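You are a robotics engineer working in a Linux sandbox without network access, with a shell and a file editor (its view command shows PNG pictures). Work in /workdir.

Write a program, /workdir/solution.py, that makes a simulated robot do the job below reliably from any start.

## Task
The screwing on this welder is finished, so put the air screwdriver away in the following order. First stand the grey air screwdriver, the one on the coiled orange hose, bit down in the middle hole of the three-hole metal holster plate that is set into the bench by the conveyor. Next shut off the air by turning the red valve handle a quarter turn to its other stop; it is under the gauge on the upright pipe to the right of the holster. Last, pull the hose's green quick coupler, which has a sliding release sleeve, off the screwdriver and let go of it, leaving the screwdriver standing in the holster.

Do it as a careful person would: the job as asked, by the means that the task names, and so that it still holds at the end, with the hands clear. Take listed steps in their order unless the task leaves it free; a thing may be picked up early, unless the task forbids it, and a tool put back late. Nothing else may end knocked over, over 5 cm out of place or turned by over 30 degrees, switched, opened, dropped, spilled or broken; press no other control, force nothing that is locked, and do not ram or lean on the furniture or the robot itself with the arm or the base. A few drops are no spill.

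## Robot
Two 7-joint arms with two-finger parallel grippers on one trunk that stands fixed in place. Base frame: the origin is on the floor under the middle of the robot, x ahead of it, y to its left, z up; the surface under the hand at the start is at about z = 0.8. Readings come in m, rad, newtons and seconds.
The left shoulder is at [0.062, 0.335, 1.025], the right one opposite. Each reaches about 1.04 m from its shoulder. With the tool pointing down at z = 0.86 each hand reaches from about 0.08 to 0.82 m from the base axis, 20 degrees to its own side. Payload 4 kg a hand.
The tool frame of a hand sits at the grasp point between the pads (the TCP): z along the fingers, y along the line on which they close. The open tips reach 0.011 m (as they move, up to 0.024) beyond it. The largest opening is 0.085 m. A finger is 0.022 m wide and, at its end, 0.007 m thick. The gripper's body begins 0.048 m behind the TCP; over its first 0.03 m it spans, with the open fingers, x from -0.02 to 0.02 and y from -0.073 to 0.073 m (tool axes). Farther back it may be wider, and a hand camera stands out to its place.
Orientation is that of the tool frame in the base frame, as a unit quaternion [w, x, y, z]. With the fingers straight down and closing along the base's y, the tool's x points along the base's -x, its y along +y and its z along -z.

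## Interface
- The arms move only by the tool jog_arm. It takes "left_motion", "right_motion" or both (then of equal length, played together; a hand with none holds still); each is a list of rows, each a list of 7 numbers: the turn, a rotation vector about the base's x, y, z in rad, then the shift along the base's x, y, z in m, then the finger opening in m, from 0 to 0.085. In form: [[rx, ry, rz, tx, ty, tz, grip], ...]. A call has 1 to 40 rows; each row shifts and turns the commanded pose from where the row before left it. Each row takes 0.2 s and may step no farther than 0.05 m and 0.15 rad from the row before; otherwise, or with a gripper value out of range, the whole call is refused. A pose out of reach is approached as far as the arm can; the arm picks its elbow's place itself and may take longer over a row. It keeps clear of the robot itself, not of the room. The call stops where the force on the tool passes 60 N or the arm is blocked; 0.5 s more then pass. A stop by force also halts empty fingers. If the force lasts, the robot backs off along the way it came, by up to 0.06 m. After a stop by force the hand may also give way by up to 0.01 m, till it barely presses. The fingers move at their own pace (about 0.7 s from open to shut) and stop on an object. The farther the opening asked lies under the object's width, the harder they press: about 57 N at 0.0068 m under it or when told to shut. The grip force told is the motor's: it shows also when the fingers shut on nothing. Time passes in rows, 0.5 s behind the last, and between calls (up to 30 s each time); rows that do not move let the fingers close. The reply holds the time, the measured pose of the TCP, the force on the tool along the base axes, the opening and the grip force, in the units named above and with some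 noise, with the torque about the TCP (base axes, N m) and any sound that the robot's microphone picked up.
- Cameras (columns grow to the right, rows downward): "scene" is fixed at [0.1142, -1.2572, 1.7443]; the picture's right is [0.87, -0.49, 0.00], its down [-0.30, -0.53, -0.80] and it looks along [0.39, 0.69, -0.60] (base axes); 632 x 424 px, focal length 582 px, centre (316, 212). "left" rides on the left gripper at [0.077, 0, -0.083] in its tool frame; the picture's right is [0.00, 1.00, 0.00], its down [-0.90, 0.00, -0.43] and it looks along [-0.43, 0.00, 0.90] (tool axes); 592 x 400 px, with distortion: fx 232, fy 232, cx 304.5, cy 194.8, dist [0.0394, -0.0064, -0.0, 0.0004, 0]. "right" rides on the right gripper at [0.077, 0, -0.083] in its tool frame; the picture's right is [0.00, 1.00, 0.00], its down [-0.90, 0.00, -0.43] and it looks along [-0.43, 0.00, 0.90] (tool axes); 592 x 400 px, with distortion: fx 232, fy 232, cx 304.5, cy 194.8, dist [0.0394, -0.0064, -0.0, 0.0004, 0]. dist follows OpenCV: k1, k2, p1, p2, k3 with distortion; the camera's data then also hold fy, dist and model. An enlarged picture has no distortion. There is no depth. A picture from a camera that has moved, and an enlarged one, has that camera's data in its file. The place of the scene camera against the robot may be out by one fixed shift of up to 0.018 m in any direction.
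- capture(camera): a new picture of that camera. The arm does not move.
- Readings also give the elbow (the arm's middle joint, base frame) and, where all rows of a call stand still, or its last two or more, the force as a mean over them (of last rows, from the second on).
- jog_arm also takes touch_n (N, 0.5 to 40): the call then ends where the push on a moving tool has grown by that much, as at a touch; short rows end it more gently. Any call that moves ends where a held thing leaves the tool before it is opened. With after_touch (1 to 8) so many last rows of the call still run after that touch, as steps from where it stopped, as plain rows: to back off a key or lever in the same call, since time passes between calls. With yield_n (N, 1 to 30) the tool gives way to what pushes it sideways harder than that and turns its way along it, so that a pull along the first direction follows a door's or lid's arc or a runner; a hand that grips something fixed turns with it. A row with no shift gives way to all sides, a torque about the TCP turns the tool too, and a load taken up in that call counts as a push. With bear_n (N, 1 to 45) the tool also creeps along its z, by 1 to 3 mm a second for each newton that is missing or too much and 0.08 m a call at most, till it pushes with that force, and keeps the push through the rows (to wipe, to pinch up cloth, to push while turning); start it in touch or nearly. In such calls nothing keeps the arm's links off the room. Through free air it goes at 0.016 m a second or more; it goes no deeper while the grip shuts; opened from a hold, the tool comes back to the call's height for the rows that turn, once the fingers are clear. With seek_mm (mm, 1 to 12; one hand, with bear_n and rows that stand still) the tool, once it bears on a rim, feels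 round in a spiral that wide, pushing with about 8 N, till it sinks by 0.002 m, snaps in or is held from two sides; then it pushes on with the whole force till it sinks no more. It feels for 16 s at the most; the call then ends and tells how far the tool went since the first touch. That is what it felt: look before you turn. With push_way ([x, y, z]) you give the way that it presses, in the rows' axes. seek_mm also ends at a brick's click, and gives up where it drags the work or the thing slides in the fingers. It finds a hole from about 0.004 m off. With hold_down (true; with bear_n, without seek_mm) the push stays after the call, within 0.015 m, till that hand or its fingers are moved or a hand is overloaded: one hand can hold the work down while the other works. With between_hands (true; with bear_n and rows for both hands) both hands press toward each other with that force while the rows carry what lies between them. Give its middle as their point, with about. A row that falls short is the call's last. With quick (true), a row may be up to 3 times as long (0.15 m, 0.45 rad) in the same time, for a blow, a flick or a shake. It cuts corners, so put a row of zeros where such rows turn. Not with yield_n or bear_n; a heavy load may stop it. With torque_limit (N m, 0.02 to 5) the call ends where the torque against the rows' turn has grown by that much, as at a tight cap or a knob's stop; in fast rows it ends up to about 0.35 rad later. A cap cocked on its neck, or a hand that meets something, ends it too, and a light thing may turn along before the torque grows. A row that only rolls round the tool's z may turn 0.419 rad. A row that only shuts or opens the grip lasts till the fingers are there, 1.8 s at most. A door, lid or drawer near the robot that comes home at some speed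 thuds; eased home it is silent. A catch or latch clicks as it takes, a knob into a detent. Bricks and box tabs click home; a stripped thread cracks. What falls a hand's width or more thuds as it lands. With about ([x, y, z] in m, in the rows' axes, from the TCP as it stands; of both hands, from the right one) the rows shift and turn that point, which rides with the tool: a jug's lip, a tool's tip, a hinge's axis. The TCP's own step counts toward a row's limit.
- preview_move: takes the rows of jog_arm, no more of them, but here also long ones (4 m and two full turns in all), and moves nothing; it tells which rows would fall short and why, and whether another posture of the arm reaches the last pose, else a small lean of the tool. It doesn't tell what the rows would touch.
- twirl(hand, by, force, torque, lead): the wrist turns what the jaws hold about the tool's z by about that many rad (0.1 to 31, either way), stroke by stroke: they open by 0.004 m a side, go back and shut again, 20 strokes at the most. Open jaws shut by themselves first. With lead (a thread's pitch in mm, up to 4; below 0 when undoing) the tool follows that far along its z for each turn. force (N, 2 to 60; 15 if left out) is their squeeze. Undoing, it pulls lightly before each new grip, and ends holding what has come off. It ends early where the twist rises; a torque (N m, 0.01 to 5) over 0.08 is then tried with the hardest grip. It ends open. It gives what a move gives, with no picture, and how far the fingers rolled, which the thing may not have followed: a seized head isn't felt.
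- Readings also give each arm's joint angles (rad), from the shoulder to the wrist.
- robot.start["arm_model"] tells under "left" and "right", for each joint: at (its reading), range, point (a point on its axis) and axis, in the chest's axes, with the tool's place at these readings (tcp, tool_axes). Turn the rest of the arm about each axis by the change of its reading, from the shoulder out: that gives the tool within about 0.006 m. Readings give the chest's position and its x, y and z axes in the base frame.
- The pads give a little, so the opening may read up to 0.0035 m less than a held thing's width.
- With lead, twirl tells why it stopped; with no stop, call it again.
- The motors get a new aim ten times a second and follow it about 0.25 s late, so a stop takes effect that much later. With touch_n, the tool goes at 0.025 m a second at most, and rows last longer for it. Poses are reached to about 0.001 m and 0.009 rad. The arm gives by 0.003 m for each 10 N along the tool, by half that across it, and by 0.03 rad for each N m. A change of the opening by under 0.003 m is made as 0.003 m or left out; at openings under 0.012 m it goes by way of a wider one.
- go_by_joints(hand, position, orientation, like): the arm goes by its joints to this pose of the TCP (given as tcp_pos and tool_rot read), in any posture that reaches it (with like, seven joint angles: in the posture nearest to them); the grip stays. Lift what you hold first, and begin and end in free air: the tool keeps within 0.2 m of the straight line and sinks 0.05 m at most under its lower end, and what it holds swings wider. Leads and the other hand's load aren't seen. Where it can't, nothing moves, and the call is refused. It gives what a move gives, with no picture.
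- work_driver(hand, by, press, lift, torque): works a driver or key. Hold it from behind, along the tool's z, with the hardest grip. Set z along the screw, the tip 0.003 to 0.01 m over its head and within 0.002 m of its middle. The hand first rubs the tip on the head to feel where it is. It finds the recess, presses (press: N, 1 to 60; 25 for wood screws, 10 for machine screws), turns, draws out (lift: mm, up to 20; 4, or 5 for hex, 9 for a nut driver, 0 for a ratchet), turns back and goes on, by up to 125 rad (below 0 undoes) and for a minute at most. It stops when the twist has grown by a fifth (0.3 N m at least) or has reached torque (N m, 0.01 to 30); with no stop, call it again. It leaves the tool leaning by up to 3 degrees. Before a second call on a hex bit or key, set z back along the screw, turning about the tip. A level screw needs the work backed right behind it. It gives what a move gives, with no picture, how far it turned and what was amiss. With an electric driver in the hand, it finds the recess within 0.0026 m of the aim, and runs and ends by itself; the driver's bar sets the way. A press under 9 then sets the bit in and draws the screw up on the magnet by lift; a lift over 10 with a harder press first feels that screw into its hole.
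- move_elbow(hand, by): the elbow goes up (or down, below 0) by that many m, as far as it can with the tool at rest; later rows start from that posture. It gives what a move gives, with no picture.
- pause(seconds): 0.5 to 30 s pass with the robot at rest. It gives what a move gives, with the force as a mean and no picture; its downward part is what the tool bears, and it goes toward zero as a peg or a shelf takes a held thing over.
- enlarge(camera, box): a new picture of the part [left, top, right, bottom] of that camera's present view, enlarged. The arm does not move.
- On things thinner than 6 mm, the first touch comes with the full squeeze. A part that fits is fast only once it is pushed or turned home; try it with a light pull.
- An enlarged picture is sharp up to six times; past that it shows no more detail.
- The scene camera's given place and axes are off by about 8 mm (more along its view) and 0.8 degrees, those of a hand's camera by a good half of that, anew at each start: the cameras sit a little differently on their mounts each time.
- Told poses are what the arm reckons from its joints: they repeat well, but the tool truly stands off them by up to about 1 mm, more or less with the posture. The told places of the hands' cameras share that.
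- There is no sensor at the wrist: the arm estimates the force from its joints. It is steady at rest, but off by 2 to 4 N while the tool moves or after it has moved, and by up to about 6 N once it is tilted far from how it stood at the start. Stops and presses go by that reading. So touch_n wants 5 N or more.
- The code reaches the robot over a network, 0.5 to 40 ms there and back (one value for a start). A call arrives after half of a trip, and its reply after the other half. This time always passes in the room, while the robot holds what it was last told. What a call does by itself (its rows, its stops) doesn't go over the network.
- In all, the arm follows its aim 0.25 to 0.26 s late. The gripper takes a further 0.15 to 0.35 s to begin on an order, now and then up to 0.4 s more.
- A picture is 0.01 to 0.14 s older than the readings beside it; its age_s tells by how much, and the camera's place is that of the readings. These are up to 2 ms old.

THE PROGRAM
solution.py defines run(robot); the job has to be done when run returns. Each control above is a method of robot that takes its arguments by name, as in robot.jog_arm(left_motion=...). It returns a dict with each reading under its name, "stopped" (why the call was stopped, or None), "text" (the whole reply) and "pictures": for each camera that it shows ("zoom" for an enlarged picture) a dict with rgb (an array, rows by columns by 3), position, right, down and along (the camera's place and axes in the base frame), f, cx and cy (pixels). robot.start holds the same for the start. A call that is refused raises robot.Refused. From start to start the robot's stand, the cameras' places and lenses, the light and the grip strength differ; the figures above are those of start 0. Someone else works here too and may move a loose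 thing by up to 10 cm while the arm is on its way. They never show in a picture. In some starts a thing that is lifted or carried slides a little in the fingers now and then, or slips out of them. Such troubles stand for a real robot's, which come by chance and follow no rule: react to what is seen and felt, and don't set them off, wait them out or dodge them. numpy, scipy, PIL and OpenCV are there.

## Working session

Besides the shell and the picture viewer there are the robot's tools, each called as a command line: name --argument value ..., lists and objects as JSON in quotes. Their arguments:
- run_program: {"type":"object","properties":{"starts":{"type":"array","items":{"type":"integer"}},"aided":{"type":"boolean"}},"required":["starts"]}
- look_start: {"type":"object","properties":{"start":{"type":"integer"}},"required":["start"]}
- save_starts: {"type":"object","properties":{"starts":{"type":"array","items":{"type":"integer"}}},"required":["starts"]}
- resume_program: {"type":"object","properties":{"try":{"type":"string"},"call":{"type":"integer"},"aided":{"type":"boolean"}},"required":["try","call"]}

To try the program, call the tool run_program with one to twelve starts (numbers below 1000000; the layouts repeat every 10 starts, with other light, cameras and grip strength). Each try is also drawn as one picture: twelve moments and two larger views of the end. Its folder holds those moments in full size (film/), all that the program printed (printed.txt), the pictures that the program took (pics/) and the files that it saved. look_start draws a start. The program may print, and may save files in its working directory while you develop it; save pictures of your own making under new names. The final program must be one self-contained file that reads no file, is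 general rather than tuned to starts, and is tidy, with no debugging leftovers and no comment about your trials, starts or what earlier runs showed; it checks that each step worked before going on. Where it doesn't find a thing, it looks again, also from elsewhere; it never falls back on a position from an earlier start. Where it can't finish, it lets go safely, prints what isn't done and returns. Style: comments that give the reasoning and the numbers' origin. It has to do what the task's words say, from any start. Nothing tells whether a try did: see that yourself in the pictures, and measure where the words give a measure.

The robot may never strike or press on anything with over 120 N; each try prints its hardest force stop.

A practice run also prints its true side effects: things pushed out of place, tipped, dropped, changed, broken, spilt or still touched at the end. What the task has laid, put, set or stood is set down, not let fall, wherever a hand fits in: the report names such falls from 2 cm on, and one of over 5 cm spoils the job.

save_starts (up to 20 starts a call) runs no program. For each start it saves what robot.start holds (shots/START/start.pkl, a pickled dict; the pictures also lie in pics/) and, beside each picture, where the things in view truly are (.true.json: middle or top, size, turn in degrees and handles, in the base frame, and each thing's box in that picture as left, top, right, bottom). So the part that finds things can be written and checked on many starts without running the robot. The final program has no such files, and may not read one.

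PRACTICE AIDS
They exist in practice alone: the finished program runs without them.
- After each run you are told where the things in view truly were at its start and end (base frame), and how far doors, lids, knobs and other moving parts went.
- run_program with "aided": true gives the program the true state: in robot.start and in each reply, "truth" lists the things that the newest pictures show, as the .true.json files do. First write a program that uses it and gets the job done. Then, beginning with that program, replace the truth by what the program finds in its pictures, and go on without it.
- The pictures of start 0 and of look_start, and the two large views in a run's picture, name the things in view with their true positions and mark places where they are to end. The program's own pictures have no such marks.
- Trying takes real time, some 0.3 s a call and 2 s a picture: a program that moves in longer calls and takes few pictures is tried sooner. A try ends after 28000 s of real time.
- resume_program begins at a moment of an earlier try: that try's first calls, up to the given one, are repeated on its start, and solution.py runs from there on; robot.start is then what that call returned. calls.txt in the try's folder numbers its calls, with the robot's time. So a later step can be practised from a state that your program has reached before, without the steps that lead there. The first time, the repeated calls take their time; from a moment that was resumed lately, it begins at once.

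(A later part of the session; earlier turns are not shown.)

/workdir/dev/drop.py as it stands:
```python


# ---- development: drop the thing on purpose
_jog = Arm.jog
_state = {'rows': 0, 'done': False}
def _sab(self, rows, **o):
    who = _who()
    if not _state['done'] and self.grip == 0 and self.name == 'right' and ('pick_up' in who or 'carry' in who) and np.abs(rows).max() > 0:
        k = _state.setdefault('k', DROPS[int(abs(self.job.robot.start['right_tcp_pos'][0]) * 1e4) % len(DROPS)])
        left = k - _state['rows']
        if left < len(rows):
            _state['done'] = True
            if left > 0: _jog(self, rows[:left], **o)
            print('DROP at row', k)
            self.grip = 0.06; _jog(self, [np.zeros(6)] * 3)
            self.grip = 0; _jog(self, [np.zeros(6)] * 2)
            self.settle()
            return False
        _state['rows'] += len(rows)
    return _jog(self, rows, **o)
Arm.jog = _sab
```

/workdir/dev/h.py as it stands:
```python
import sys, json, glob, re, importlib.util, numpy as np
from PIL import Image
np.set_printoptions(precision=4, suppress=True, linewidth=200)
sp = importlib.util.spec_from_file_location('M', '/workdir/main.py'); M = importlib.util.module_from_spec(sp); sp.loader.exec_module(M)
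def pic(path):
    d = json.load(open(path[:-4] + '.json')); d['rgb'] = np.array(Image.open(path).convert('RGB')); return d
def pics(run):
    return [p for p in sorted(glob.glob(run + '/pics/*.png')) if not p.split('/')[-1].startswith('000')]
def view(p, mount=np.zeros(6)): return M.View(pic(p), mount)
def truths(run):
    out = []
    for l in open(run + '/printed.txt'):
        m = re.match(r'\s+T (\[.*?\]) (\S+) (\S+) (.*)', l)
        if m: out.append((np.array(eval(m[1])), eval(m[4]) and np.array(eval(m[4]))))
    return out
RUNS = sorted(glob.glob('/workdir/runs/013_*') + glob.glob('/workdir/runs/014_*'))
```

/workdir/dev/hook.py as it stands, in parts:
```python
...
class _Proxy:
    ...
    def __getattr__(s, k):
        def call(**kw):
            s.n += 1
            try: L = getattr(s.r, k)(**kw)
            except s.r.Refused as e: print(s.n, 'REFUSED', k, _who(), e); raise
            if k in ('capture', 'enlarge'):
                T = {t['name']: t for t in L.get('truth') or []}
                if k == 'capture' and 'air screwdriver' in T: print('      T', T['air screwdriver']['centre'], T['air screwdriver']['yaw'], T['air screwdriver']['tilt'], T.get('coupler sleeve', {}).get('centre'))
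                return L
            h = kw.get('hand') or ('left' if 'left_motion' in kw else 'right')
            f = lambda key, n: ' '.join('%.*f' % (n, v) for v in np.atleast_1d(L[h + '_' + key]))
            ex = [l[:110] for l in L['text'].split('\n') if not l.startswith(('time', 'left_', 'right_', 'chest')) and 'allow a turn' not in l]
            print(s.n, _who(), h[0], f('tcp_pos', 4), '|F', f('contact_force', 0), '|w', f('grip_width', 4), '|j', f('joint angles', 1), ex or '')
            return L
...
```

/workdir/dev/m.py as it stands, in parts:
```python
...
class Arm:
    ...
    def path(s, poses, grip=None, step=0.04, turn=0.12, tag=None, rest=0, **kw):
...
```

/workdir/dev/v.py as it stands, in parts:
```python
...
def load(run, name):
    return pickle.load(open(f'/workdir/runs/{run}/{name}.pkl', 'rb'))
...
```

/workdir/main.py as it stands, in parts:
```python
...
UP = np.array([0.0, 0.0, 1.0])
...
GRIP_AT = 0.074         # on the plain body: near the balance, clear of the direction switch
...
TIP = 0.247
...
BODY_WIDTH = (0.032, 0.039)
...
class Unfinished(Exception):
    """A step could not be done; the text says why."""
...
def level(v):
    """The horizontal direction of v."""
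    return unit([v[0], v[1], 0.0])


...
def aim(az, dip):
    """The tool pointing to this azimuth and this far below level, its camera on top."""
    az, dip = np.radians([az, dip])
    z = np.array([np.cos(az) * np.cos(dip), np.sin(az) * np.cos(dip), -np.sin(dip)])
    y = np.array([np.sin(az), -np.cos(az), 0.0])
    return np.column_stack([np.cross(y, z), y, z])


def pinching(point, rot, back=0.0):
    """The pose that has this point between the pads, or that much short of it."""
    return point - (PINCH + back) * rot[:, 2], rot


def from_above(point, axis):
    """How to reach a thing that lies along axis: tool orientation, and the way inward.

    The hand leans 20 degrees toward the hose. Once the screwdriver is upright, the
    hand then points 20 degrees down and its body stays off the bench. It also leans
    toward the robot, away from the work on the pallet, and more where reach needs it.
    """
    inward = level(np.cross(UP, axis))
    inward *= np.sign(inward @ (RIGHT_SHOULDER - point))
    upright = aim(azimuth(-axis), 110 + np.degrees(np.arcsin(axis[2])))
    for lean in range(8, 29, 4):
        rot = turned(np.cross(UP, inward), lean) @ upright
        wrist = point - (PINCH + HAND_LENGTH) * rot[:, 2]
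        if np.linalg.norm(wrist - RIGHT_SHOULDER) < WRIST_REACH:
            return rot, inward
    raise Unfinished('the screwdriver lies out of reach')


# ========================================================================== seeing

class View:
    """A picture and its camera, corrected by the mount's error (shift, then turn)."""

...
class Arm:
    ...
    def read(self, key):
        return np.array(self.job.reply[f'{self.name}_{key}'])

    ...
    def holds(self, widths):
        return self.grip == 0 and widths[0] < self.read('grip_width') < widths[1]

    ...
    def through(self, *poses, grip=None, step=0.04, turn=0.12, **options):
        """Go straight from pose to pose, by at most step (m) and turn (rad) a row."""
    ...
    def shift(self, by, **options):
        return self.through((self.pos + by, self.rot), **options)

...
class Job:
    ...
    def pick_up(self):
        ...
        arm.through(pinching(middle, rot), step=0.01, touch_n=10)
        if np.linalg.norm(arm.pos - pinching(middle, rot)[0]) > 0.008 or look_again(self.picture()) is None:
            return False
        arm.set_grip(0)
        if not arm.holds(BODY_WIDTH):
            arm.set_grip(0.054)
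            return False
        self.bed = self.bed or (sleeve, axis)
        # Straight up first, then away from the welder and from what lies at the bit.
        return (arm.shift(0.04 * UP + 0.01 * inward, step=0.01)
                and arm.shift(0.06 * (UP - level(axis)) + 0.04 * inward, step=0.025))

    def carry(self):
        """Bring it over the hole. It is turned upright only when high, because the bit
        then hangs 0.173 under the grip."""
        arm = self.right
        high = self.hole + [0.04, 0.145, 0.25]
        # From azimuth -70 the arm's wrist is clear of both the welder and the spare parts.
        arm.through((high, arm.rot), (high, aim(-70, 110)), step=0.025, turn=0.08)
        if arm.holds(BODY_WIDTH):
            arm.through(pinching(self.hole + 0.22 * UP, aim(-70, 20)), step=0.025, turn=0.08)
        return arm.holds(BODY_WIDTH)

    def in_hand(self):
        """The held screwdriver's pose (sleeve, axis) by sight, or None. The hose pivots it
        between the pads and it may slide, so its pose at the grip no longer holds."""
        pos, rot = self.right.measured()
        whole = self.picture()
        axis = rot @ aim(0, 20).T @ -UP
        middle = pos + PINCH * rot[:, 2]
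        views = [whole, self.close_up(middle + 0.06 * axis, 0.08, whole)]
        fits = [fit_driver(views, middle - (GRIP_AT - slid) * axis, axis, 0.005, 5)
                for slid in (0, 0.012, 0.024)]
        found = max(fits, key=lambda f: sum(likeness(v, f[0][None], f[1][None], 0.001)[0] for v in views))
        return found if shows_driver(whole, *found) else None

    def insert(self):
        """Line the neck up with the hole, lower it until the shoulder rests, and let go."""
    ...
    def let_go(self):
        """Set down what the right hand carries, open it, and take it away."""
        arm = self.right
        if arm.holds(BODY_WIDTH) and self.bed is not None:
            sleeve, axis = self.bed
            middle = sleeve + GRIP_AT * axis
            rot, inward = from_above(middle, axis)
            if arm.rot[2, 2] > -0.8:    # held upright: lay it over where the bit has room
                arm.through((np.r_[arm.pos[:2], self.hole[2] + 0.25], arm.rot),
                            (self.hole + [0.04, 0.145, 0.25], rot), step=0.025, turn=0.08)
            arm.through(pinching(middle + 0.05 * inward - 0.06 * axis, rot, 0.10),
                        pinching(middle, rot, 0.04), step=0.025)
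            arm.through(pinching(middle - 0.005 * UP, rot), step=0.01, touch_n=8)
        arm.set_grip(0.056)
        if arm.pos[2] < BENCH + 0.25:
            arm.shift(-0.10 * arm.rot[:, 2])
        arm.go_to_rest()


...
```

run_program --starts '[0,1,10,17,8,13]' --aided true

```text
start 0: the program ran to its end; ended at 210 s after 113 calls; force stops 0; side effects: none; picture: runs/015_start0/film.png
truly, at the start (base frame, m): air screwdriver middle [0.74, -0.181, 0.819], turned 23.0 degrees; red air valve middle [0.586, -0.703, 0.94], turned to 90.0 degrees (shut 0.0, open 90.0); green quick coupler middle [0.787, -0.28, 0.818], turned 23.0 degrees; first spare panel lamp wire connector middle [0.26, -0.588, 1.009], turned -117.0 degrees; first spare panel arc force wire connector middle [0.277, -0.635, 1.054], turned -136.0 degrees; first spare panel lamp twisted wires middle [0.257, -0.622, 1.002]; hex bolt middle [0.545, 0.345, 0.808], turned -109.0 degrees; brass nut middle [0.54, 0.33, 0.807], turned -80.0 degrees; first spare panel arc force twisted wires middle [0.265, -0.65, 1.018]; brass nut middle [0.569, 0.353, 0.807], turned 172.0 degrees; hex bolt middle [0.56, 0.325, 0.808], turned -74.0 degrees; red bolt tray middle [0.569, 0.338, 0.811], turned -91.0 degrees; hex bolt middle [0.58, 0.346, 0.808], turned 155.0 degrees; hex bolt middle [0.595, 0.335, 0.808], turned 149.0 degrees; first spare panel current twisted wires middle [0.231, -0.666, 1.015]; spare black air screwdriver middle [0.634, 0.476, 0.821], turned 0.0 degrees
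truly, at the end (base frame, m): air screwdriver middle [0.62, -0.497, 0.835], turned 96.0 degrees; driver holster top [0.62, -0.495, 0.755], turned -90.0 degrees; red air valve middle [0.586, -0.75, 0.987], turned to -0.0 degrees (shut 0.0, open 90.0); green quick coupler middle [0.766, -0.237, 0.813], turned -17.0 degrees; first spare panel lamp wire connector middle [0.26, -0.588, 1.009], turned -117.0 degrees; first spare panel arc force wire connector middle [0.277, -0.635, 1.054], turned -136.0 degrees; brass nut middle [0.54, 0.33, 0.807], turned -80.0 degrees; hex bolt middle [0.545, 0.345, 0.808], turned -109.0 degrees; hex bolt middle [0.56, 0.325, 0.808], turned -74.0 degrees; red bolt tray middle [0.569, 0.338, 0.811], turned -91.0 degrees; hex bolt middle [0.58, 0.346, 0.808], turned 155.0 degrees; brass nut middle [0.569, 0.353, 0.807], turned 172.0 degrees; hex bolt middle [0.595, 0.335, 0.808], turned 149.0 degrees; first spare panel lamp twisted wires middle [0.257, -0.622, 1.002]; first spare panel arc force twisted wires middle [0.265, -0.65, 1.018]; spade terminal middle [0.607, 0.263, 0.803], turned 135.0 degrees
truly, parts that move: red air valve turns from 0 (shut) to 90 (open) degrees: 90 at the start, -0 to 90 on the way, -0 at the end; bare chassis fan rotor turns from 0 (shut) to 360 (open) degrees: -0 at the start, -0 to -0 on the way, -0 at the end; bare chassis breaker toggle turns from -25 (shut) to 25 (open) degrees: -25 at the start, -25 to -25 on the way, -25 at the end; right pallet stop turns from 0 (shut) to 175 (open) degrees: -0 at the start, -0 to -0 on the way, -0 at the end; coupler sleeve slides from 0 (shut) to 4 (open) mm: -0 at the start, -0 to 4 on the way, -0 at the end; driver direction switch turns from 0 (shut) to 90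 (open) degrees: 0 at the start, 0 to 0 on the way, 0 at the end; current knob turns from -135 (shut) to 135 (open) degrees: 0 at the start, 0 to 0 on the way, 0 at the end; arc force knob turns from -135 (shut) to 135 (open) degrees: 0 at the start, 0 to 0 on the way, 0 at the end

start 1: the program ran to its end; ended at 227 s after 114 calls; force stops 0; side effects: none; picture: runs/015_start1/film.png
truly, at the start (base frame, m): air screwdriver middle [0.74, -0.081, 0.819], turned 23.0 degrees; red air valve middle [0.586, -0.603, 0.94], turned to 90.0 degrees (shut 0.0, open 90.0); green quick coupler middle [0.787, -0.18, 0.818], turned 23.0 degrees; first spare panel arc force wire connector middle [0.277, -0.535, 1.054], turned -136.0 degrees; first spare panel meter twisted wires middle [0.29, -0.61, 1.044]; first spare panel arc force twisted wires middle [0.265, -0.55, 1.018]; first spare panel lamp wire connector middle [0.26, -0.488, 1.009], turned -117.0 degrees; first spare panel lamp twisted wires middle [0.257, -0.522, 1.002]; first spare panel meter wire connector middle [0.367, -0.687, 1.06], turned 164.0 degrees; first spare panel current twisted wires middle [0.231, -0.566, 1.015]; first spare panel arc force knob middle [0.264, -0.582, 0.96], turned to 0.0 degrees (shut -135.0, open 135.0); gauge needle middle [0.587, -0.644, 1.079], turned to 162.0 degrees (shut 0.0, open 163.0); first spare panel current knob middle [0.197, -0.582, 0.96], turned to 0.0 degrees (shut -135.0, open 135.0); front panel middle [0.23, -0.562, 0.905], turned -90.0 degrees; bare chassis middle [0.428, -0.66, 0.91], turned -90.0 degrees; bare chassis breaker toggle middle [0.435, -0.501, 0.838], turned to -25.0 degrees (shut -25.0, open 25.0)
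truly, at the end (base frame, m): air screwdriver middle [0.622, -0.398, 0.835], turned 108.0 degrees; driver holster top [0.62, -0.395, 0.755], turned -90.0 degrees; red air valve middle [0.586, -0.65, 0.987], turned to -0.0 degrees (shut 0.0, open 90.0); green quick coupler middle [0.767, -0.14, 0.813], turned -15.0 degrees; first spare panel arc force wire connector middle [0.277, -0.535, 1.054], turned -136.0 degrees; first spare panel lamp twisted wires middle [0.257, -0.522, 1.002]; first spare panel meter twisted wires middle [0.29, -0.61, 1.044]; bare chassis fan rotor middle [0.434, -0.526, 0.923], turned to -0.0 degrees (shut 0.0, open 360.0); first spare panel current twisted wires middle [0.231, -0.566, 1.015]; gauge needle middle [0.587, -0.654, 1.092], turned to -0.0 degrees (shut 0.0, open 163.0); first spare panel meter wire connector middle [0.367, -0.687, 1.06], turned 164.0 degrees; first spare panel arc force knob middle [0.264, -0.582, 0.96], turned to 0.0 degrees (shut -135.0, open 135.0); driver direction switch middle [0.618, -0.372, 0.89], turned to 0.0 degrees (shut 0.0, open 90.0); sleeved lead connector middle [0.612, 0.289, 0.803], turned 163.0 degrees; hex bolt middle [0.56, 0.425, 0.808], turned -74.0 degrees; brass nut middle [0.54, 0.43, 0.807], turned -80.0 degrees
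truly, parts that move: red air valve turns from 0 (shut) to 90 (open) degrees: 90 at the start, -0 to 90 on the way, -0 at the end; first spare panel arc force knob turns from -135 (shut) to 135 (open) degrees: 0 at the start, 0 to 0 on the way, 0 at the end; gauge needle turns from 0 (shut) to 163 (open) degrees: 162 at the start, -0 to 162 on the way, -0 at the end; first spare panel current knob turns from -135 (shut) to 135 (open) degrees: 0 at the start, 0 to 0 on the way, 0 at the end; bare chassis breaker toggle turns from -25 (shut) to 25 (open) degrees: -25 at the start, -25 to -25 on the way, -25 at the end; bare chassis fan rotor turns from 0 (shut) to 360 (open) degrees: -0 at the start, -0 to -0 on the way, -0 at the end; right pallet stop turns from 0 (shut) to 175 (open) degrees: -0 at the start, -0 to -0 on the way, -0 at the end; driver direction switch turns from 0 (shut) to 90 (open) degrees: 0 at the start, 0 to 0 on the way, 0 at the end

start 10: the program ran to its end; ended at 227 s after 114 calls; force stops 0; side effects: housing was pushed out of place; housing was pushed out of place; housing tray was pushed out of place; housing was pushed out of place; picture: runs/015_start10/film.png
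truly, at the start (base frame, m): air screwdriver middle [0.74, -0.181, 0.819], turned 23.0 degrees; driver holster top [0.62, -0.495, 0.755], turned -90.0 degrees; red air valve middle [0.586, -0.703, 0.94], turned to 90.0 degrees (shut 0.0, open 90.0); green quick coupler middle [0.788, -0.28, 0.818], turned 23.0 degrees; first spare panel lamp wire connector middle [0.26, -0.588, 1.009], turned -117.0 degrees; first spare panel arc force wire connector middle [0.278, -0.635, 1.054], turned -136.0 degrees; first spare panel lamp twisted wires middle [0.257, -0.622, 1.002]; first spare panel arc force twisted wires middle [0.265, -0.649, 1.018]; first spare panel current twisted wires middle [0.231, -0.666, 1.015]; first spare panel meter twisted wires middle [0.29, -0.71, 1.044]; bare chassis fan rotor middle [0.434, -0.626, 0.923], turned to -0.0 degrees (shut 0.0, open 360.0); first spare panel current wire connector middle [0.227, -0.702, 1.022], turned -109.0 degrees; first spare panel arc force knob middle [0.264, -0.682, 0.96], turned to 0.0 degrees (shut -135.0, open 135.0); first spare panel current knob middle [0.197, -0.682, 0.96], turned to 0.0 degrees (shut -135.0, open 135.0); hex bolt middle [0.545, 0.345, 0.808], turned -109.0 degrees; brass nut middle [0.54, 0.33, 0.807], turned -80.0 degrees
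truly, at the end (base frame, m): air screwdriver middle [0.621, -0.497, 0.835], turned 94.0 degrees; driver holster top [0.62, -0.495, 0.755], turned -90.0 degrees; red air valve middle [0.586, -0.75, 0.987], turned to -0.0 degrees (shut 0.0, open 90.0); green quick coupler middle [0.764, -0.24, 0.813], turned -15.0 degrees; first spare panel lamp wire connector middle [0.26, -0.588, 1.009], turned -117.0 degrees; first spare panel arc force wire connector middle [0.278, -0.635, 1.054], turned -136.0 degrees; brass nut middle [0.54, 0.33, 0.807], turned -80.0 degrees; hex bolt middle [0.545, 0.345, 0.808], turned -109.0 degrees; hex bolt middle [0.56, 0.325, 0.808], turned -74.0 degrees; red bolt tray middle [0.569, 0.338, 0.811], turned -91.0 degrees; hex bolt middle [0.58, 0.346, 0.808], turned 155.0 degrees; brass nut middle [0.569, 0.353, 0.807], turned 172.0 degrees; hex bolt middle [0.595, 0.335, 0.808], turned 149.0 degrees; first spare panel lamp twisted wires middle [0.257, -0.622, 1.002]; first spare panel arc force twisted wires middle [0.265, -0.649, 1.018]; spade terminal middle [0.607, 0.263, 0.803], turned 135.0 degrees
truly, parts that move: red air valve turns from 0 (shut) to 90 (open) degrees: 90 at the start, -0 to 90 on the way, -0 at the end; bare chassis fan rotor turns from 0 (shut) to 360 (open) degrees: -0 at the start, -0 to -0 on the way, -0 at the end; first spare panel arc force knob turns from -135 (shut) to 135 (open) degrees: 0 at the start, 0 to 0 on the way, 0 at the end; first spare panel current knob turns from -135 (shut) to 135 (open) degrees: 0 at the start, 0 to 0 on the way, 0 at the end; bare chassis breaker toggle turns from -25 (shut) to 25 (open) degrees: -25 at the start, -25 to -25 on the way, -25 at the end; right pallet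 stop turns from 0 (shut) to 175 (open) degrees: -0 at the start, -0 to -0 on the way, -0 at the end; driver direction switch turns from 0 (shut) to 90 (open) degrees: 0 at the start, 0 to 0 on the way, 0 at the end; coupler sleeve slides from 0 (shut) to 4 (open) mm: -0 at the start, -0 to 4 on the way, -0 at the end

start 17: the program ran to its end; ended at 233 s after 121 calls; force stops 0; side effects: housing was pushed out of place; housing was pushed out of place; housing tray was pushed out of place; housing was pushed out of place; picture: runs/015_start17/film.png
truly, at the start (base frame, m): air screwdriver middle [0.74, -0.081, 0.819], turned 23.0 degrees; driver holster top [0.62, -0.395, 0.755], turned -90.0 degrees; red air valve middle [0.586, -0.603, 0.94], turned to 90.0 degrees (shut 0.0, open 90.0); green quick coupler middle [0.788, -0.18, 0.818], turned 23.0 degrees; first spare panel arc force wire connector middle [0.278, -0.535, 1.054], turned -136.0 degrees; first spare panel lamp wire connector middle [0.26, -0.488, 1.009], turned -117.0 degrees; first spare panel arc force twisted wires middle [0.265, -0.549, 1.018]; first spare panel lamp twisted wires middle [0.257, -0.522, 1.002]; first spare panel meter twisted wires middle [0.29, -0.61, 1.044]; first spare panel current twisted wires middle [0.231, -0.566, 1.015]; first spare panel current wire connector middle [0.227, -0.602, 1.022], turned -109.0 degrees; first spare panel arc force knob middle [0.264, -0.582, 0.96], turned to 0.0 degrees (shut -135.0, open 135.0); first spare panel meter wire connector middle [0.367, -0.687, 1.06], turned 164.0 degrees; first spare panel current knob middle [0.197, -0.582, 0.96], turned to 0.0 degrees (shut -135.0, open 135.0); bare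 chassis fan rotor middle [0.434, -0.526, 0.923], turned to -0.0 degrees (shut 0.0, open 360.0); front panel middle [0.23, -0.562, 0.905], turned -90.0 degrees
truly, at the end (base frame, m): air screwdriver middle [0.621, -0.396, 0.835], turned 96.0 degrees; driver holster top [0.62, -0.395, 0.755], turned -90.0 degrees; red air valve middle [0.586, -0.65, 0.987], turned to -0.0 degrees (shut 0.0, open 90.0); green quick coupler middle [0.77, -0.135, 0.813], turned -19.0 degrees; first spare panel arc force wire connector middle [0.278, -0.535, 1.054], turned -136.0 degrees; first spare panel lamp wire connector middle [0.26, -0.488, 1.009], turned -117.0 degrees; first spare panel lamp twisted wires middle [0.257, -0.522, 1.002]; first spare panel arc force twisted wires middle [0.265, -0.549, 1.018]; first spare panel meter twisted wires middle [0.29, -0.61, 1.044]; bare chassis fan rotor middle [0.434, -0.526, 0.923], turned to -0.0 degrees (shut 0.0, open 360.0); first spare panel current twisted wires middle [0.231, -0.566, 1.015]; gauge needle middle [0.588, -0.654, 1.092], turned to -0.0 degrees (shut 0.0, open 163.0); first spare panel current wire connector middle [0.227, -0.602, 1.022], turned -109.0 degrees; first spare panel meter wire connector middle [0.367, -0.687, 1.06], turned 164.0 degrees; first spare panel arc force knob middle [0.264, -0.582, 0.96], turned to 0.0 degrees (shut -135.0, open 135.0); driver direction switch middle [0.623, -0.369, 0.89], turned to 0.0 degrees (shut 0.0, open 90.0)
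truly, parts that move: red air valve turns from 0 (shut) to 90 (open) degrees: 90 at the start, -0 to 90 on the way, -0 at the end; first spare panel arc force knob turns from -135 (shut) to 135 (open) degrees: 0 at the start, 0 to 0 on the way, 0 at the end; first spare panel current knob turns from -135 (shut) to 135 (open) degrees: 0 at the start, 0 to 0 on the way, 0 at the end; bare chassis fan rotor turns from 0 (shut) to 360 (open) degrees: -0 at the start, -0 to -0 on the way, -0 at the end; gauge needle turns from 0 (shut) to 163 (open) degrees: 162 at the start, -0 to 162 on the way, -0 at the end; bare chassis breaker toggle turns from -25 (shut) to 25 (open) degrees: -25 at the start, -25 to -25 on the way, -25 at the end; right pallet stop turns from 0 (shut) to 175 (open) degrees: -0 at the start, -0 to -0 on the way, -0 at the end; driver direction switch turns from 0 (shut) to 90 (open) degrees: 0 at the start, 0 to 0 on the way, 0 at the end

start 8: the program ran to its end; ended at 226 s after 119 calls; force stops 0; side effects: housing was pushed out of place; housing was pushed out of place; housing was pushed out of place; picture: runs/015_start8/film.png
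truly, at the start (base frame, m): air screwdriver middle [0.74, -0.131, 0.819], turned 23.0 degrees; driver holster top [0.62, -0.445, 0.755], turned -90.0 degrees; red air valve middle [0.586, -0.653, 0.94], turned to 90.0 degrees (shut 0.0, open 90.0); green quick coupler middle [0.787, -0.23, 0.818], turned 23.0 degrees; first spare panel arc force wire connector middle [0.277, -0.585, 1.054], turned -136.0 degrees; first spare panel lamp wire connector middle [0.26, -0.538, 1.009], turned -117.0 degrees; first spare panel lamp twisted wires middle [0.257, -0.572, 1.002]; first spare panel arc force twisted wires middle [0.265, -0.6, 1.018]; first spare panel meter twisted wires middle [0.29, -0.66, 1.044]; first spare panel current twisted wires middle [0.231, -0.616, 1.015]; first spare panel current wire connector middle [0.227, -0.652, 1.022], turned -109.0 degrees; bare chassis fan rotor middle [0.434, -0.576, 0.923], turned to -0.0 degrees (shut 0.0, open 360.0); brass nut middle [0.54, 0.38, 0.807], turned -80.0 degrees; hex bolt middle [0.545, 0.395, 0.808], turned -109.0 degrees; first spare panel meter wire connector middle [0.367, -0.737, 1.06], turned 164.0 degrees; hex bolt middle [0.56, 0.375, 0.808], turned -74.0 degrees
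truly, at the end (base frame, m): air screwdriver middle [0.622, -0.448, 0.835], turned 113.0 degrees; driver holster top [0.62, -0.445, 0.755], turned -90.0 degrees; red air valve middle [0.586, -0.7, 0.987], turned to 0.0 degrees (shut 0.0, open 90.0); green quick coupler middle [0.77, -0.183, 0.813], turned -19.0 degrees; first spare panel arc force wire connector middle [0.277, -0.585, 1.054], turned -136.0 degrees; first spare panel lamp wire connector middle [0.26, -0.538, 1.009], turned -117.0 degrees; first spare panel lamp twisted wires middle [0.257, -0.572, 1.002]; first spare panel arc force twisted wires middle [0.265, -0.6, 1.018]; bare chassis fan rotor middle [0.434, -0.576, 0.923], turned to -0.0 degrees (shut 0.0, open 360.0); brass nut middle [0.54, 0.38, 0.807], turned -80.0 degrees; hex bolt middle [0.56, 0.375, 0.808], turned -74.0 degrees; hex bolt middle [0.545, 0.395, 0.808], turned -109.0 degrees; red bolt tray middle [0.569, 0.388, 0.811], turned -91.0 degrees; driver direction switch middle [0.615, -0.422, 0.89], turned to 0.3 degrees (shut 0.0, open 90.0); hex bolt middle [0.58, 0.396, 0.808], turned 155.0 degrees; hex bolt middle [0.595, 0.385, 0.808], turned 149.0 degrees
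truly, parts that move: red air valve turns from 0 (shut) to 90 (open) degrees: 90 at the start, -0 to 90 on the way, 0 at the end; bare chassis fan rotor turns from 0 (shut) to 360 (open) degrees: -0 at the start, -0 to -0 on the way, -0 at the end; right pallet stop turns from 0 (shut) to 175 (open) degrees: -0 at the start, -0 to -0 on the way, -0 at the end; bare chassis breaker toggle turns from -25 (shut) to 25 (open) degrees: -25 at the start, -25 to -25 on the way, -25 at the end; coupler sleeve slides from 0 (shut) to 4 (open) mm: -0 at the start, -0 to 4 on the way, -0 at the end; driver direction switch turns from 0 (shut) to 90 (open) degrees: 0 at the start, 0 to 1.7 on the way, 0.3 at the end; current knob turns from -135 (shut) to 135 (open) degrees: 0 at the start, 0 to 0 on the way, 0 at the end; arc force knob turns from -135 (shut) to 135 (open) degrees: 0 at the start, 0 to 0 on the way, 0 at the end

start 13: the program ran to its end; ended at 193 s after 94 calls; force stops 0; side effects: none; picture: runs/015_start13/film.png
truly, at the start (base frame, m): air screwdriver middle [0.74, -0.181, 0.819], turned 23.0 degrees; driver holster top [0.62, -0.495, 0.755], turned -90.0 degrees; red air valve middle [0.586, -0.703, 0.94], turned to 90.0 degrees (shut 0.0, open 90.0); green quick coupler middle [0.787, -0.28, 0.818], turned 23.0 degrees; first spare panel arc force wire connector middle [0.277, -0.635, 1.054], turned -136.0 degrees; first spare panel lamp wire connector middle [0.26, -0.588, 1.009], turned -117.0 degrees; bare chassis fan rotor middle [0.434, -0.626, 0.923], turned to -0.0 degrees (shut 0.0, open 360.0); first spare panel arc force twisted wires middle [0.265, -0.65, 1.018]; first spare panel lamp twisted wires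 middle [0.257, -0.622, 1.002]; first spare panel meter twisted wires middle [0.29, -0.71, 1.044]; first spare panel current wire connector middle [0.227, -0.702, 1.022], turned -109.0 degrees; bare chassis breaker toggle middle [0.435, -0.601, 0.838], turned to -25.0 degrees (shut -25.0, open 25.0); bare chassis middle [0.428, -0.76, 0.91], turned -90.0 degrees; first spare panel current knob middle [0.197, -0.682, 0.96], turned to 0.0 degrees (shut -135.0, open 135.0); current twisted wires middle [0.82, -0.128, 1.015]; front panel middle [0.23, -0.662, 0.905], turned -90.0 degrees
truly, at the end (base frame, m): air screwdriver middle [0.621, -0.497, 0.835], turned 99.0 degrees; driver holster top [0.62, -0.495, 0.755], turned -90.0 degrees; red air valve middle [0.586, -0.75, 0.987], turned to -0.0 degrees (shut 0.0, open 90.0); green quick coupler middle [0.771, -0.24, 0.813], turned -17.0 degrees; first spare panel lamp wire connector middle [0.26, -0.588, 1.009], turned -117.0 degrees; first spare panel arc force wire connector middle [0.277, -0.635, 1.054], turned -136.0 degrees; brass nut middle [0.54, 0.33, 0.807], turned -80.0 degrees; hex bolt middle [0.545, 0.345, 0.808], turned -109.0 degrees; hex bolt middle [0.56, 0.325, 0.808], turned -74.0 degrees; red bolt tray middle [0.569, 0.338, 0.811], turned -91.0 degrees; hex bolt middle [0.58, 0.346, 0.808], turned 155.0 degrees; brass nut middle [0.569, 0.353, 0.807], turned 172.0 degrees; hex bolt middle [0.595, 0.335, 0.808], turned 149.0 degrees; first spare panel lamp twisted wires middle [0.257, -0.622, 1.002]; first spare panel arc force twisted wires middle [0.265, -0.65, 1.018]; spade terminal middle [0.607, 0.263, 0.803], turned 135.0 degrees
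truly, parts that move: red air valve turns from 0 (shut) to 90 (open) degrees: 90 at the start, -0 to 90 on the way, -0 at the end; bare chassis fan rotor turns from 0 (shut) to 360 (open) degrees: -0 at the start, -0 to -0 on the way, -0 at the end; bare chassis breaker toggle turns from -25 (shut) to 25 (open) degrees: -25 at the start, -25 to -25 on the way, -25 at the end; first spare panel current knob turns from -135 (shut) to 135 (open) degrees: 0 at the start, 0 to 0 on the way, 0 at the end; right pallet stop turns from 0 (shut) to 175 (open) degrees: -0 at the start, -0 to -0 on the way, -0 at the end; coupler sleeve slides from 0 (shut) to 4 (open) mm: -0 at the start, -0 to 3.5 on the way, -0 at the end; driver direction switch turns from 0 (shut) to 90 (open) degrees: 0 at the start, 0 to 0 on the way, 0 at the end; current knob turns from -135 (shut) to 135 (open) degrees: 0 at the start, 0 to 0 on the way, 0 at the end
```

```bash
cd /workdir; for s in 0 1 10 17 8 13; do echo == $s; sed -E "s/holster_driver\///; s/'//g; s/ +/ /g; s/array//g" runs/015_start$s/printed.txt | grep -E "calibrate|first touch" | sed -E 's/.*first touch/seek/' | cut -c1-120; sed -E "s/holster_driver\///; s/'//g; s/ +/ /g; s/array//g" runs/015_start$s/printed.txt | grep -B1 -A12 DROP | grep -E "^ T|fit_dr|DROP|carry|spot|pick_up r" | cut -c1-130 ; done
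```

```text
== 0
 > calibrate (([ 2.1, 4.3, -5.3]), ([ 0.11, -0.56, -0.78]), ([ 0.6223, -0.4955, 0.7991]), 4)
DROP at row 8
 T [0.743, -0.225, 0.819] 25.0 90 None
 > spot_driver (([ 0.7865, -0.3052, 0.818 ]), ([-0.454, 0.891, 0. ]))
 T [0.743, -0.225, 0.819] 25.0 90 None
 > fit_driver (([ 0.7869, -0.304 , 0.8156]), ([-25.8, 51.1, 0.6]), [{o: 0.55, b: 0.49, s: 0.96, h: 1.0}, {o: 0.59, b: 0.55, s: 0.9
== 1
 > calibrate (([ 2.5, -0.9, -0.4]), ([ 0.26, 0.35, -0.08]), ([ 0.6251, -0.3965, 0.8002]), 4)
32 carry/_sab r 0.7019 -0.2075 0.9809 |F 0 2 -7 |w 0.0360 |j 0.2 1.0 0.7 0.7 -0.9 1.7 -1.0 
DROP at row 12
33 carry/_sab r 0.7023 -0.2066 0.9813 |F -0 1 -1 |w 0.0600 |j 0.2 1.0 0.7 0.7 -0.9 1.7 -1.0 [heard: thud, thud]
34 carry/_sab r 0.7023 -0.2066 0.9811 |F -0 1 -1 |w 0.0000 |j 0.2 1.0 0.7 0.7 -0.9 1.7 -1.0 
 T [0.715, -0.207, 0.819] -58.0 104 None
 > spot_driver (([ 0.751 , -0.2873, 0.818 ]), ([-0.3584, 0.9336, 0. ]))
 T [0.715, -0.207, 0.819] -58.0 104 None
 > fit_driver (([ 0.7622, -0.2833, 0.797 ]), ([-26.9, 48.6, 13.9]), [{o: 0.6, b: 0.58, s: 0.95, h: 1.0}, {o: 0.61, b: 0.57, s: 0.8
== 10
 > calibrate (([ 0.6, 1.6, -7. ]), ([0.11, 0.23, 0.45]), ([ 0.6246, -0.4951, 0.7998]), 4)
seek: [-0.0011, 0.0006, -0.0352], stopped in row 3 (right hand): it sank and bears again, or is held from two sides; the
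32 carry/_sab r 0.6649 -0.3492 1.0502 |F 2 -1 -7 |w 0.0360 |j -0.0 0.9 0.8 0.5 -1.0 2.0 -0.9 
DROP at row 17
33 carry/_sab r 0.6648 -0.3483 1.0508 |F 2 -2 0 |w 0.0598 |j -0.0 0.9 0.8 0.5 -1.0 2.0 -0.9 [heard: thud, thud, thud]
34 carry/_sab r 0.6648 -0.3484 1.0506 |F 2 -2 -0 |w 0.0000 |j -0.0 0.9 0.8 0.5 -1.0 2.0 -0.9 
 T [0.677, -0.351, 0.819] 30.0 91 None
 > spot_driver (([ 0.7309, -0.4275, 0.818 ]), ([-0.5446, 0.8387, 0. ]))
 T [0.677, -0.351, 0.819] 30.0 91 [0.729, -0.426, 0.817]
 > fit_driver (([ 0.7297, -0.4252, 0.8165]), ([-30.5, 48.5, 0.8]), [{o: 0.59, b: 0.49, s: 0.94, h: 1.0}, {o: 0.59, b: 0.54, s: 0.9
== 17
 > calibrate (([ 6.3, 3.1, -0.5]), ([-0.1 , 0.09, -0.34]), ([ 0.6257, -0.3946, 0.8004]), 4)
seek: [0.0006, 0.0023, -0.0348], stopped in row 3 (right hand): it sank and bears again, or is held from two sides; the 
33 carry/_sab r 0.6566 -0.2743 1.0449 |F 0 -0 -6 |w 0.0360 |j 0.4 0.8 0.8 0.8 -0.6 1.7 -1.0 
DROP at row 22
34 carry/_sab r 0.6566 -0.2744 1.0453 |F 0 -0 2 |w 0.0600 |j 0.3 0.8 0.8 0.8 -0.6 1.7 -1.0 [heard: thud, thud]
35 carry/_sab r 0.6566 -0.2743 1.0452 |F 0 -0 2 |w 0.0000 |j 0.3 0.8 0.8 0.8 -0.6 1.7 -1.0 
 T [0.644, -0.266, 0.819] 32.0 90 None
 > spot_driver (([ 0.7001, -0.3395, 0.818 ]), ([-0.5446, 0.8387, 0. ]))
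 T [0.644, -0.266, 0.819] 32.0 90 [0.695, -0.341, 0.818]
 > fit_driver (([ 0.6966, -0.3395, 0.8186]), ([-30.4, 48.6, -0. ]), [{o: 0.63, b: 0.61, s: 0.95, h: 1.0}, {o: 0.62, b: 0.62, s: 0.
== 8
 > calibrate (([2. , 3.1, 7.1]), ([-0.12, 0.28, 0.03]), ([ 0.6249, -0.4448, 0.8004]), 4)
33 carry/_sab r 0.6436 -0.3658 1.0381 |F 0 -2 -7 |w 0.0361 |j 0.7 0.8 1.1 1.2 -0.3 1.3 -0.9 
DROP at row 28
34 carry/_sab r 0.6445 -0.3665 1.0374 |F 0 -1 -0 |w 0.0601 |j 0.7 0.8 1.1 1.2 -0.3 1.3 -0.9 [heard: thud]
35 carry/_sab r 0.6440 -0.3665 1.0374 |F -0 -2 0 |w 0.0000 |j 0.7 0.8 1.1 1.2 -0.3 1.3 -0.9 
 T [0.644, -0.376, 0.824] 13.0 95 None
 > spot_driver (([ 0.6989, -0.4519, 0.818 ]), ([-0.5 , 0.866, 0. ]))
 T [0.644, -0.376, 0.824] 13.0 95 [0.696, -0.45, 0.816]
 > fit_driver (([ 0.6968, -0.4492, 0.8169]), ([-30.8, 48.1, 4.3]), [{o: 0.6, b: 0.54, s: 0.97, h: 1.0}, {o: 0.59, b: 0.54, s: 0.93
== 13
 > calibrate (([ 2.2, 0.4, -7.1]), ([-0.24, -0.18, -0.11]), ([ 0.6238, -0.4961, 0.8001]), 4)
```

View /workdir/runs/015_start17/film.png

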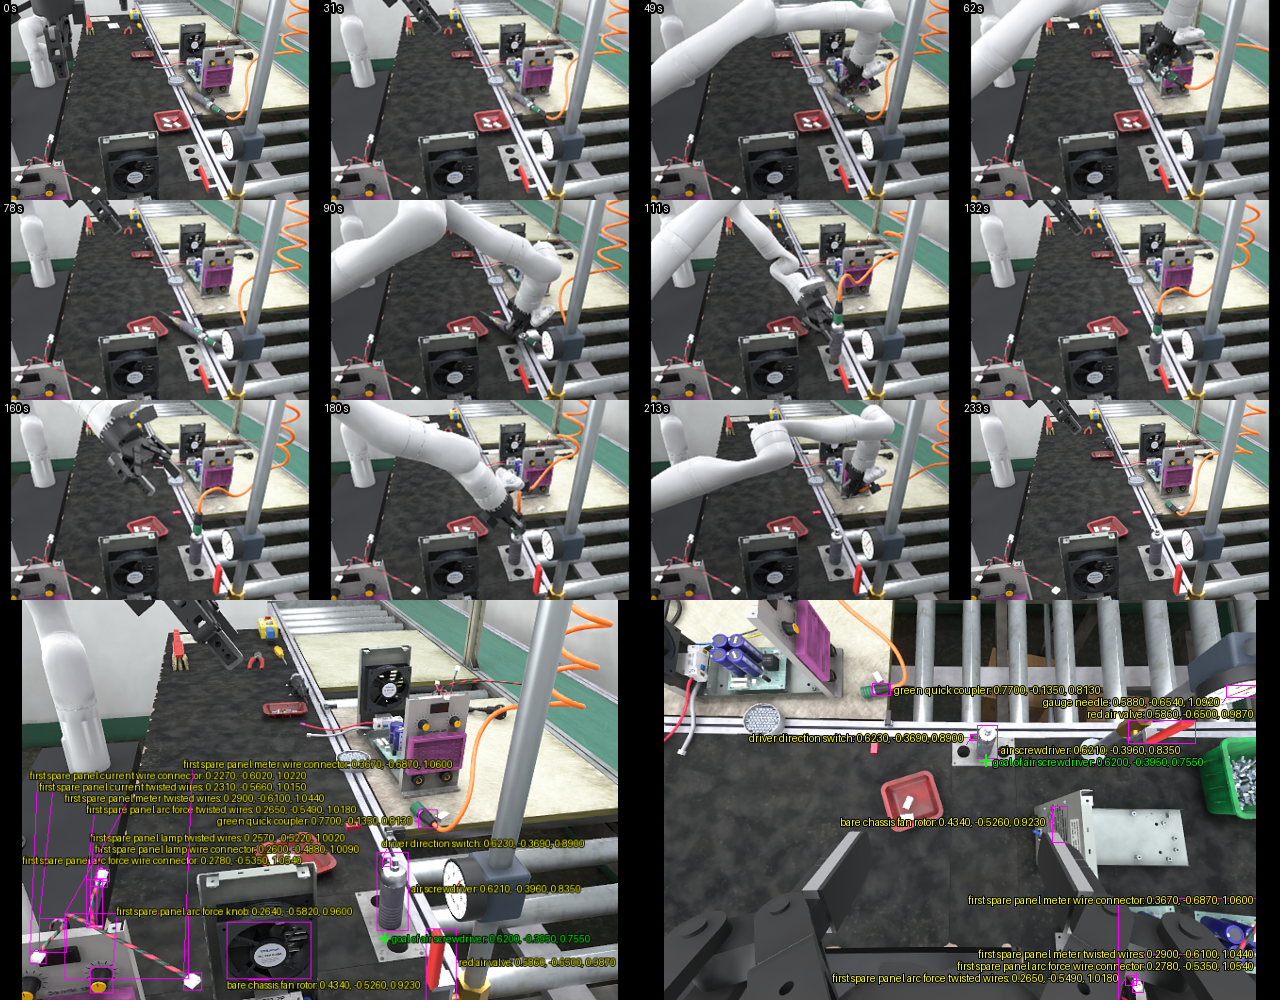

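```bash
cd /workdir; python - <<'EOF'
s = open('main.py').read()
old = s[s.index("        # Straight up first, then away from the welder and from what lies at the bit."):s.index("    def in_hand(self):")]
new = '''        # Straight up first, then away from the welder and from what lies at the bit.
        return (arm.shift(0.04 * UP + 0.01 * inward, step=0.01)
                and arm.shift(0.015 * UP - 0.06 * level(axis) + 0.03 * inward, step=0.025))

    def way_to_hole(self):
        """The poses in which it is carried: level, half upright, upright over the hole.

        The bit stays low and over the conveyor's rail, 0.07 behind the holes. That
        passes beside the parts tray, not over it, and a fall would be a short one. From
        azimuth -70 the wrist ends up clear of both the welder and the spare parts.
        """
        for tip, rot in (([0.07, 0.30, 0.07], aim(-85, 110)), ([0.07, 0.12, 0.06], aim(-80, 60)),
                         ([0, 0, 0.05], aim(-70, 20))):
            yield pinching(self.hole + tip - (TIP - GRIP_AT) * held_axis(rot), rot)

    def carry(self):
        self.right.through(*self.way_to_hole(), step=0.025, turn=0.08)
        return self.right.holds(BODY_WIDTH)

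'''
s = s.replace(old, new)
s = s.replace("        axis = rot @ aim(0, 20).T @ -UP\n", "        axis = held_axis(rot)\n")
s = s.replace('''    raise Unfinished('the screwdriver lies out of reach')
''', '''    raise Unfinished('the screwdriver lies out of reach')


def held_axis(rot):
    """Where the bit points, for a screwdriver that was taken from_above."""
    return rot @ aim(0, 20).T @ -UP
''')
old = s[s.index("            if arm.rot[2, 2] > -0.8:    # held upright"):s.index("            arm.through(pinching(middle + 0.05 * inward - 0.06 * axis")]
new = '''            if arm.rot[2, 2] > -0.7:    # held upright: out of the hole and back the same way
                way = list(self.way_to_hole())[::-1]
                arm.through((np.r_[arm.pos[:2], way[0][0][2]], arm.rot), *way, step=0.025, turn=0.08)
'''
s = s.replace(old, new)
s = s.replace("""            arm.through(pinching(middle + 0.05 * inward - 0.06 * axis, rot, 0.10),
                        pinching(middle, rot, 0.04), step=0.025)""", """            arm.through(pinching(middle + 0.02 * inward - 0.06 * axis, rot, 0.06),
                        pinching(middle, rot, 0.04), step=0.025)""")
open('main.py', 'w').write(s)
h = open('dev/hook.py').read()
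h = h.replace("'|j', f('joint angles', 1), ex", "'|j', f('joint angles', 1), '|e', f('elbow', 2), ex")
open('dev/hook.py', 'w').write(h)
EOF
(cat main.py dev/hook.py; echo "DROPS=[4,12,17,22,26,31,36,39]"; cat dev/drop.py) > solution.py
python - <<'EOF'
import pickle
for s in range(20):
    d = pickle.load(open(f'/workdir/shots/{s}/start.pkl','rb')); print(s, [4,12,17,22,26,31,36,39][int(abs(d['right_tcp_pos'][0])*1e4)%8], end='; ')
import sys; sys.path.insert(0,'/workdir/dev')
from h import *
class J: hole=np.array([0.624,-0.495,0.8])
prev=None
for p,r in M.Job.way_to_hole(J):
    w=p-0.3095*r[:,2]; print('\n',p,w,np.linalg.norm(w-M.RIGHT_SHOULDER), end='')
    if prev: print(np.linalg.norm(p-prev[0])/0.025, np.linalg.norm(M.Rotation.from_matrix(r@prev[1].T).as_rotvec())/0.08, end='')
    prev=p,r
EOF
```

```text
0 12; 1 17; 2 4; 3 17; 4 4; 5 12; 6 4; 7 4; 8 31; 9 17; 10 22; 11 31; 12 12; 13 39; 14 22; 15 12; 16 36; 17 26; 18 4; 19 22; 
 [ 0.7094 -0.3714  0.8813] [ 0.7187 -0.4769  1.1721] 0.6877330805290198
 [ 0.7123 -0.4786  1.0029] [ 0.6854 -0.3262  1.271 ] 0.67021853721422666.4857902668530825 10.959224054243673
 [ 0.6201 -0.4844  1.0271] [ 0.5207 -0.2111  1.133 ] 0.487220989142144733.81693275815906 8.984375398376997
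```

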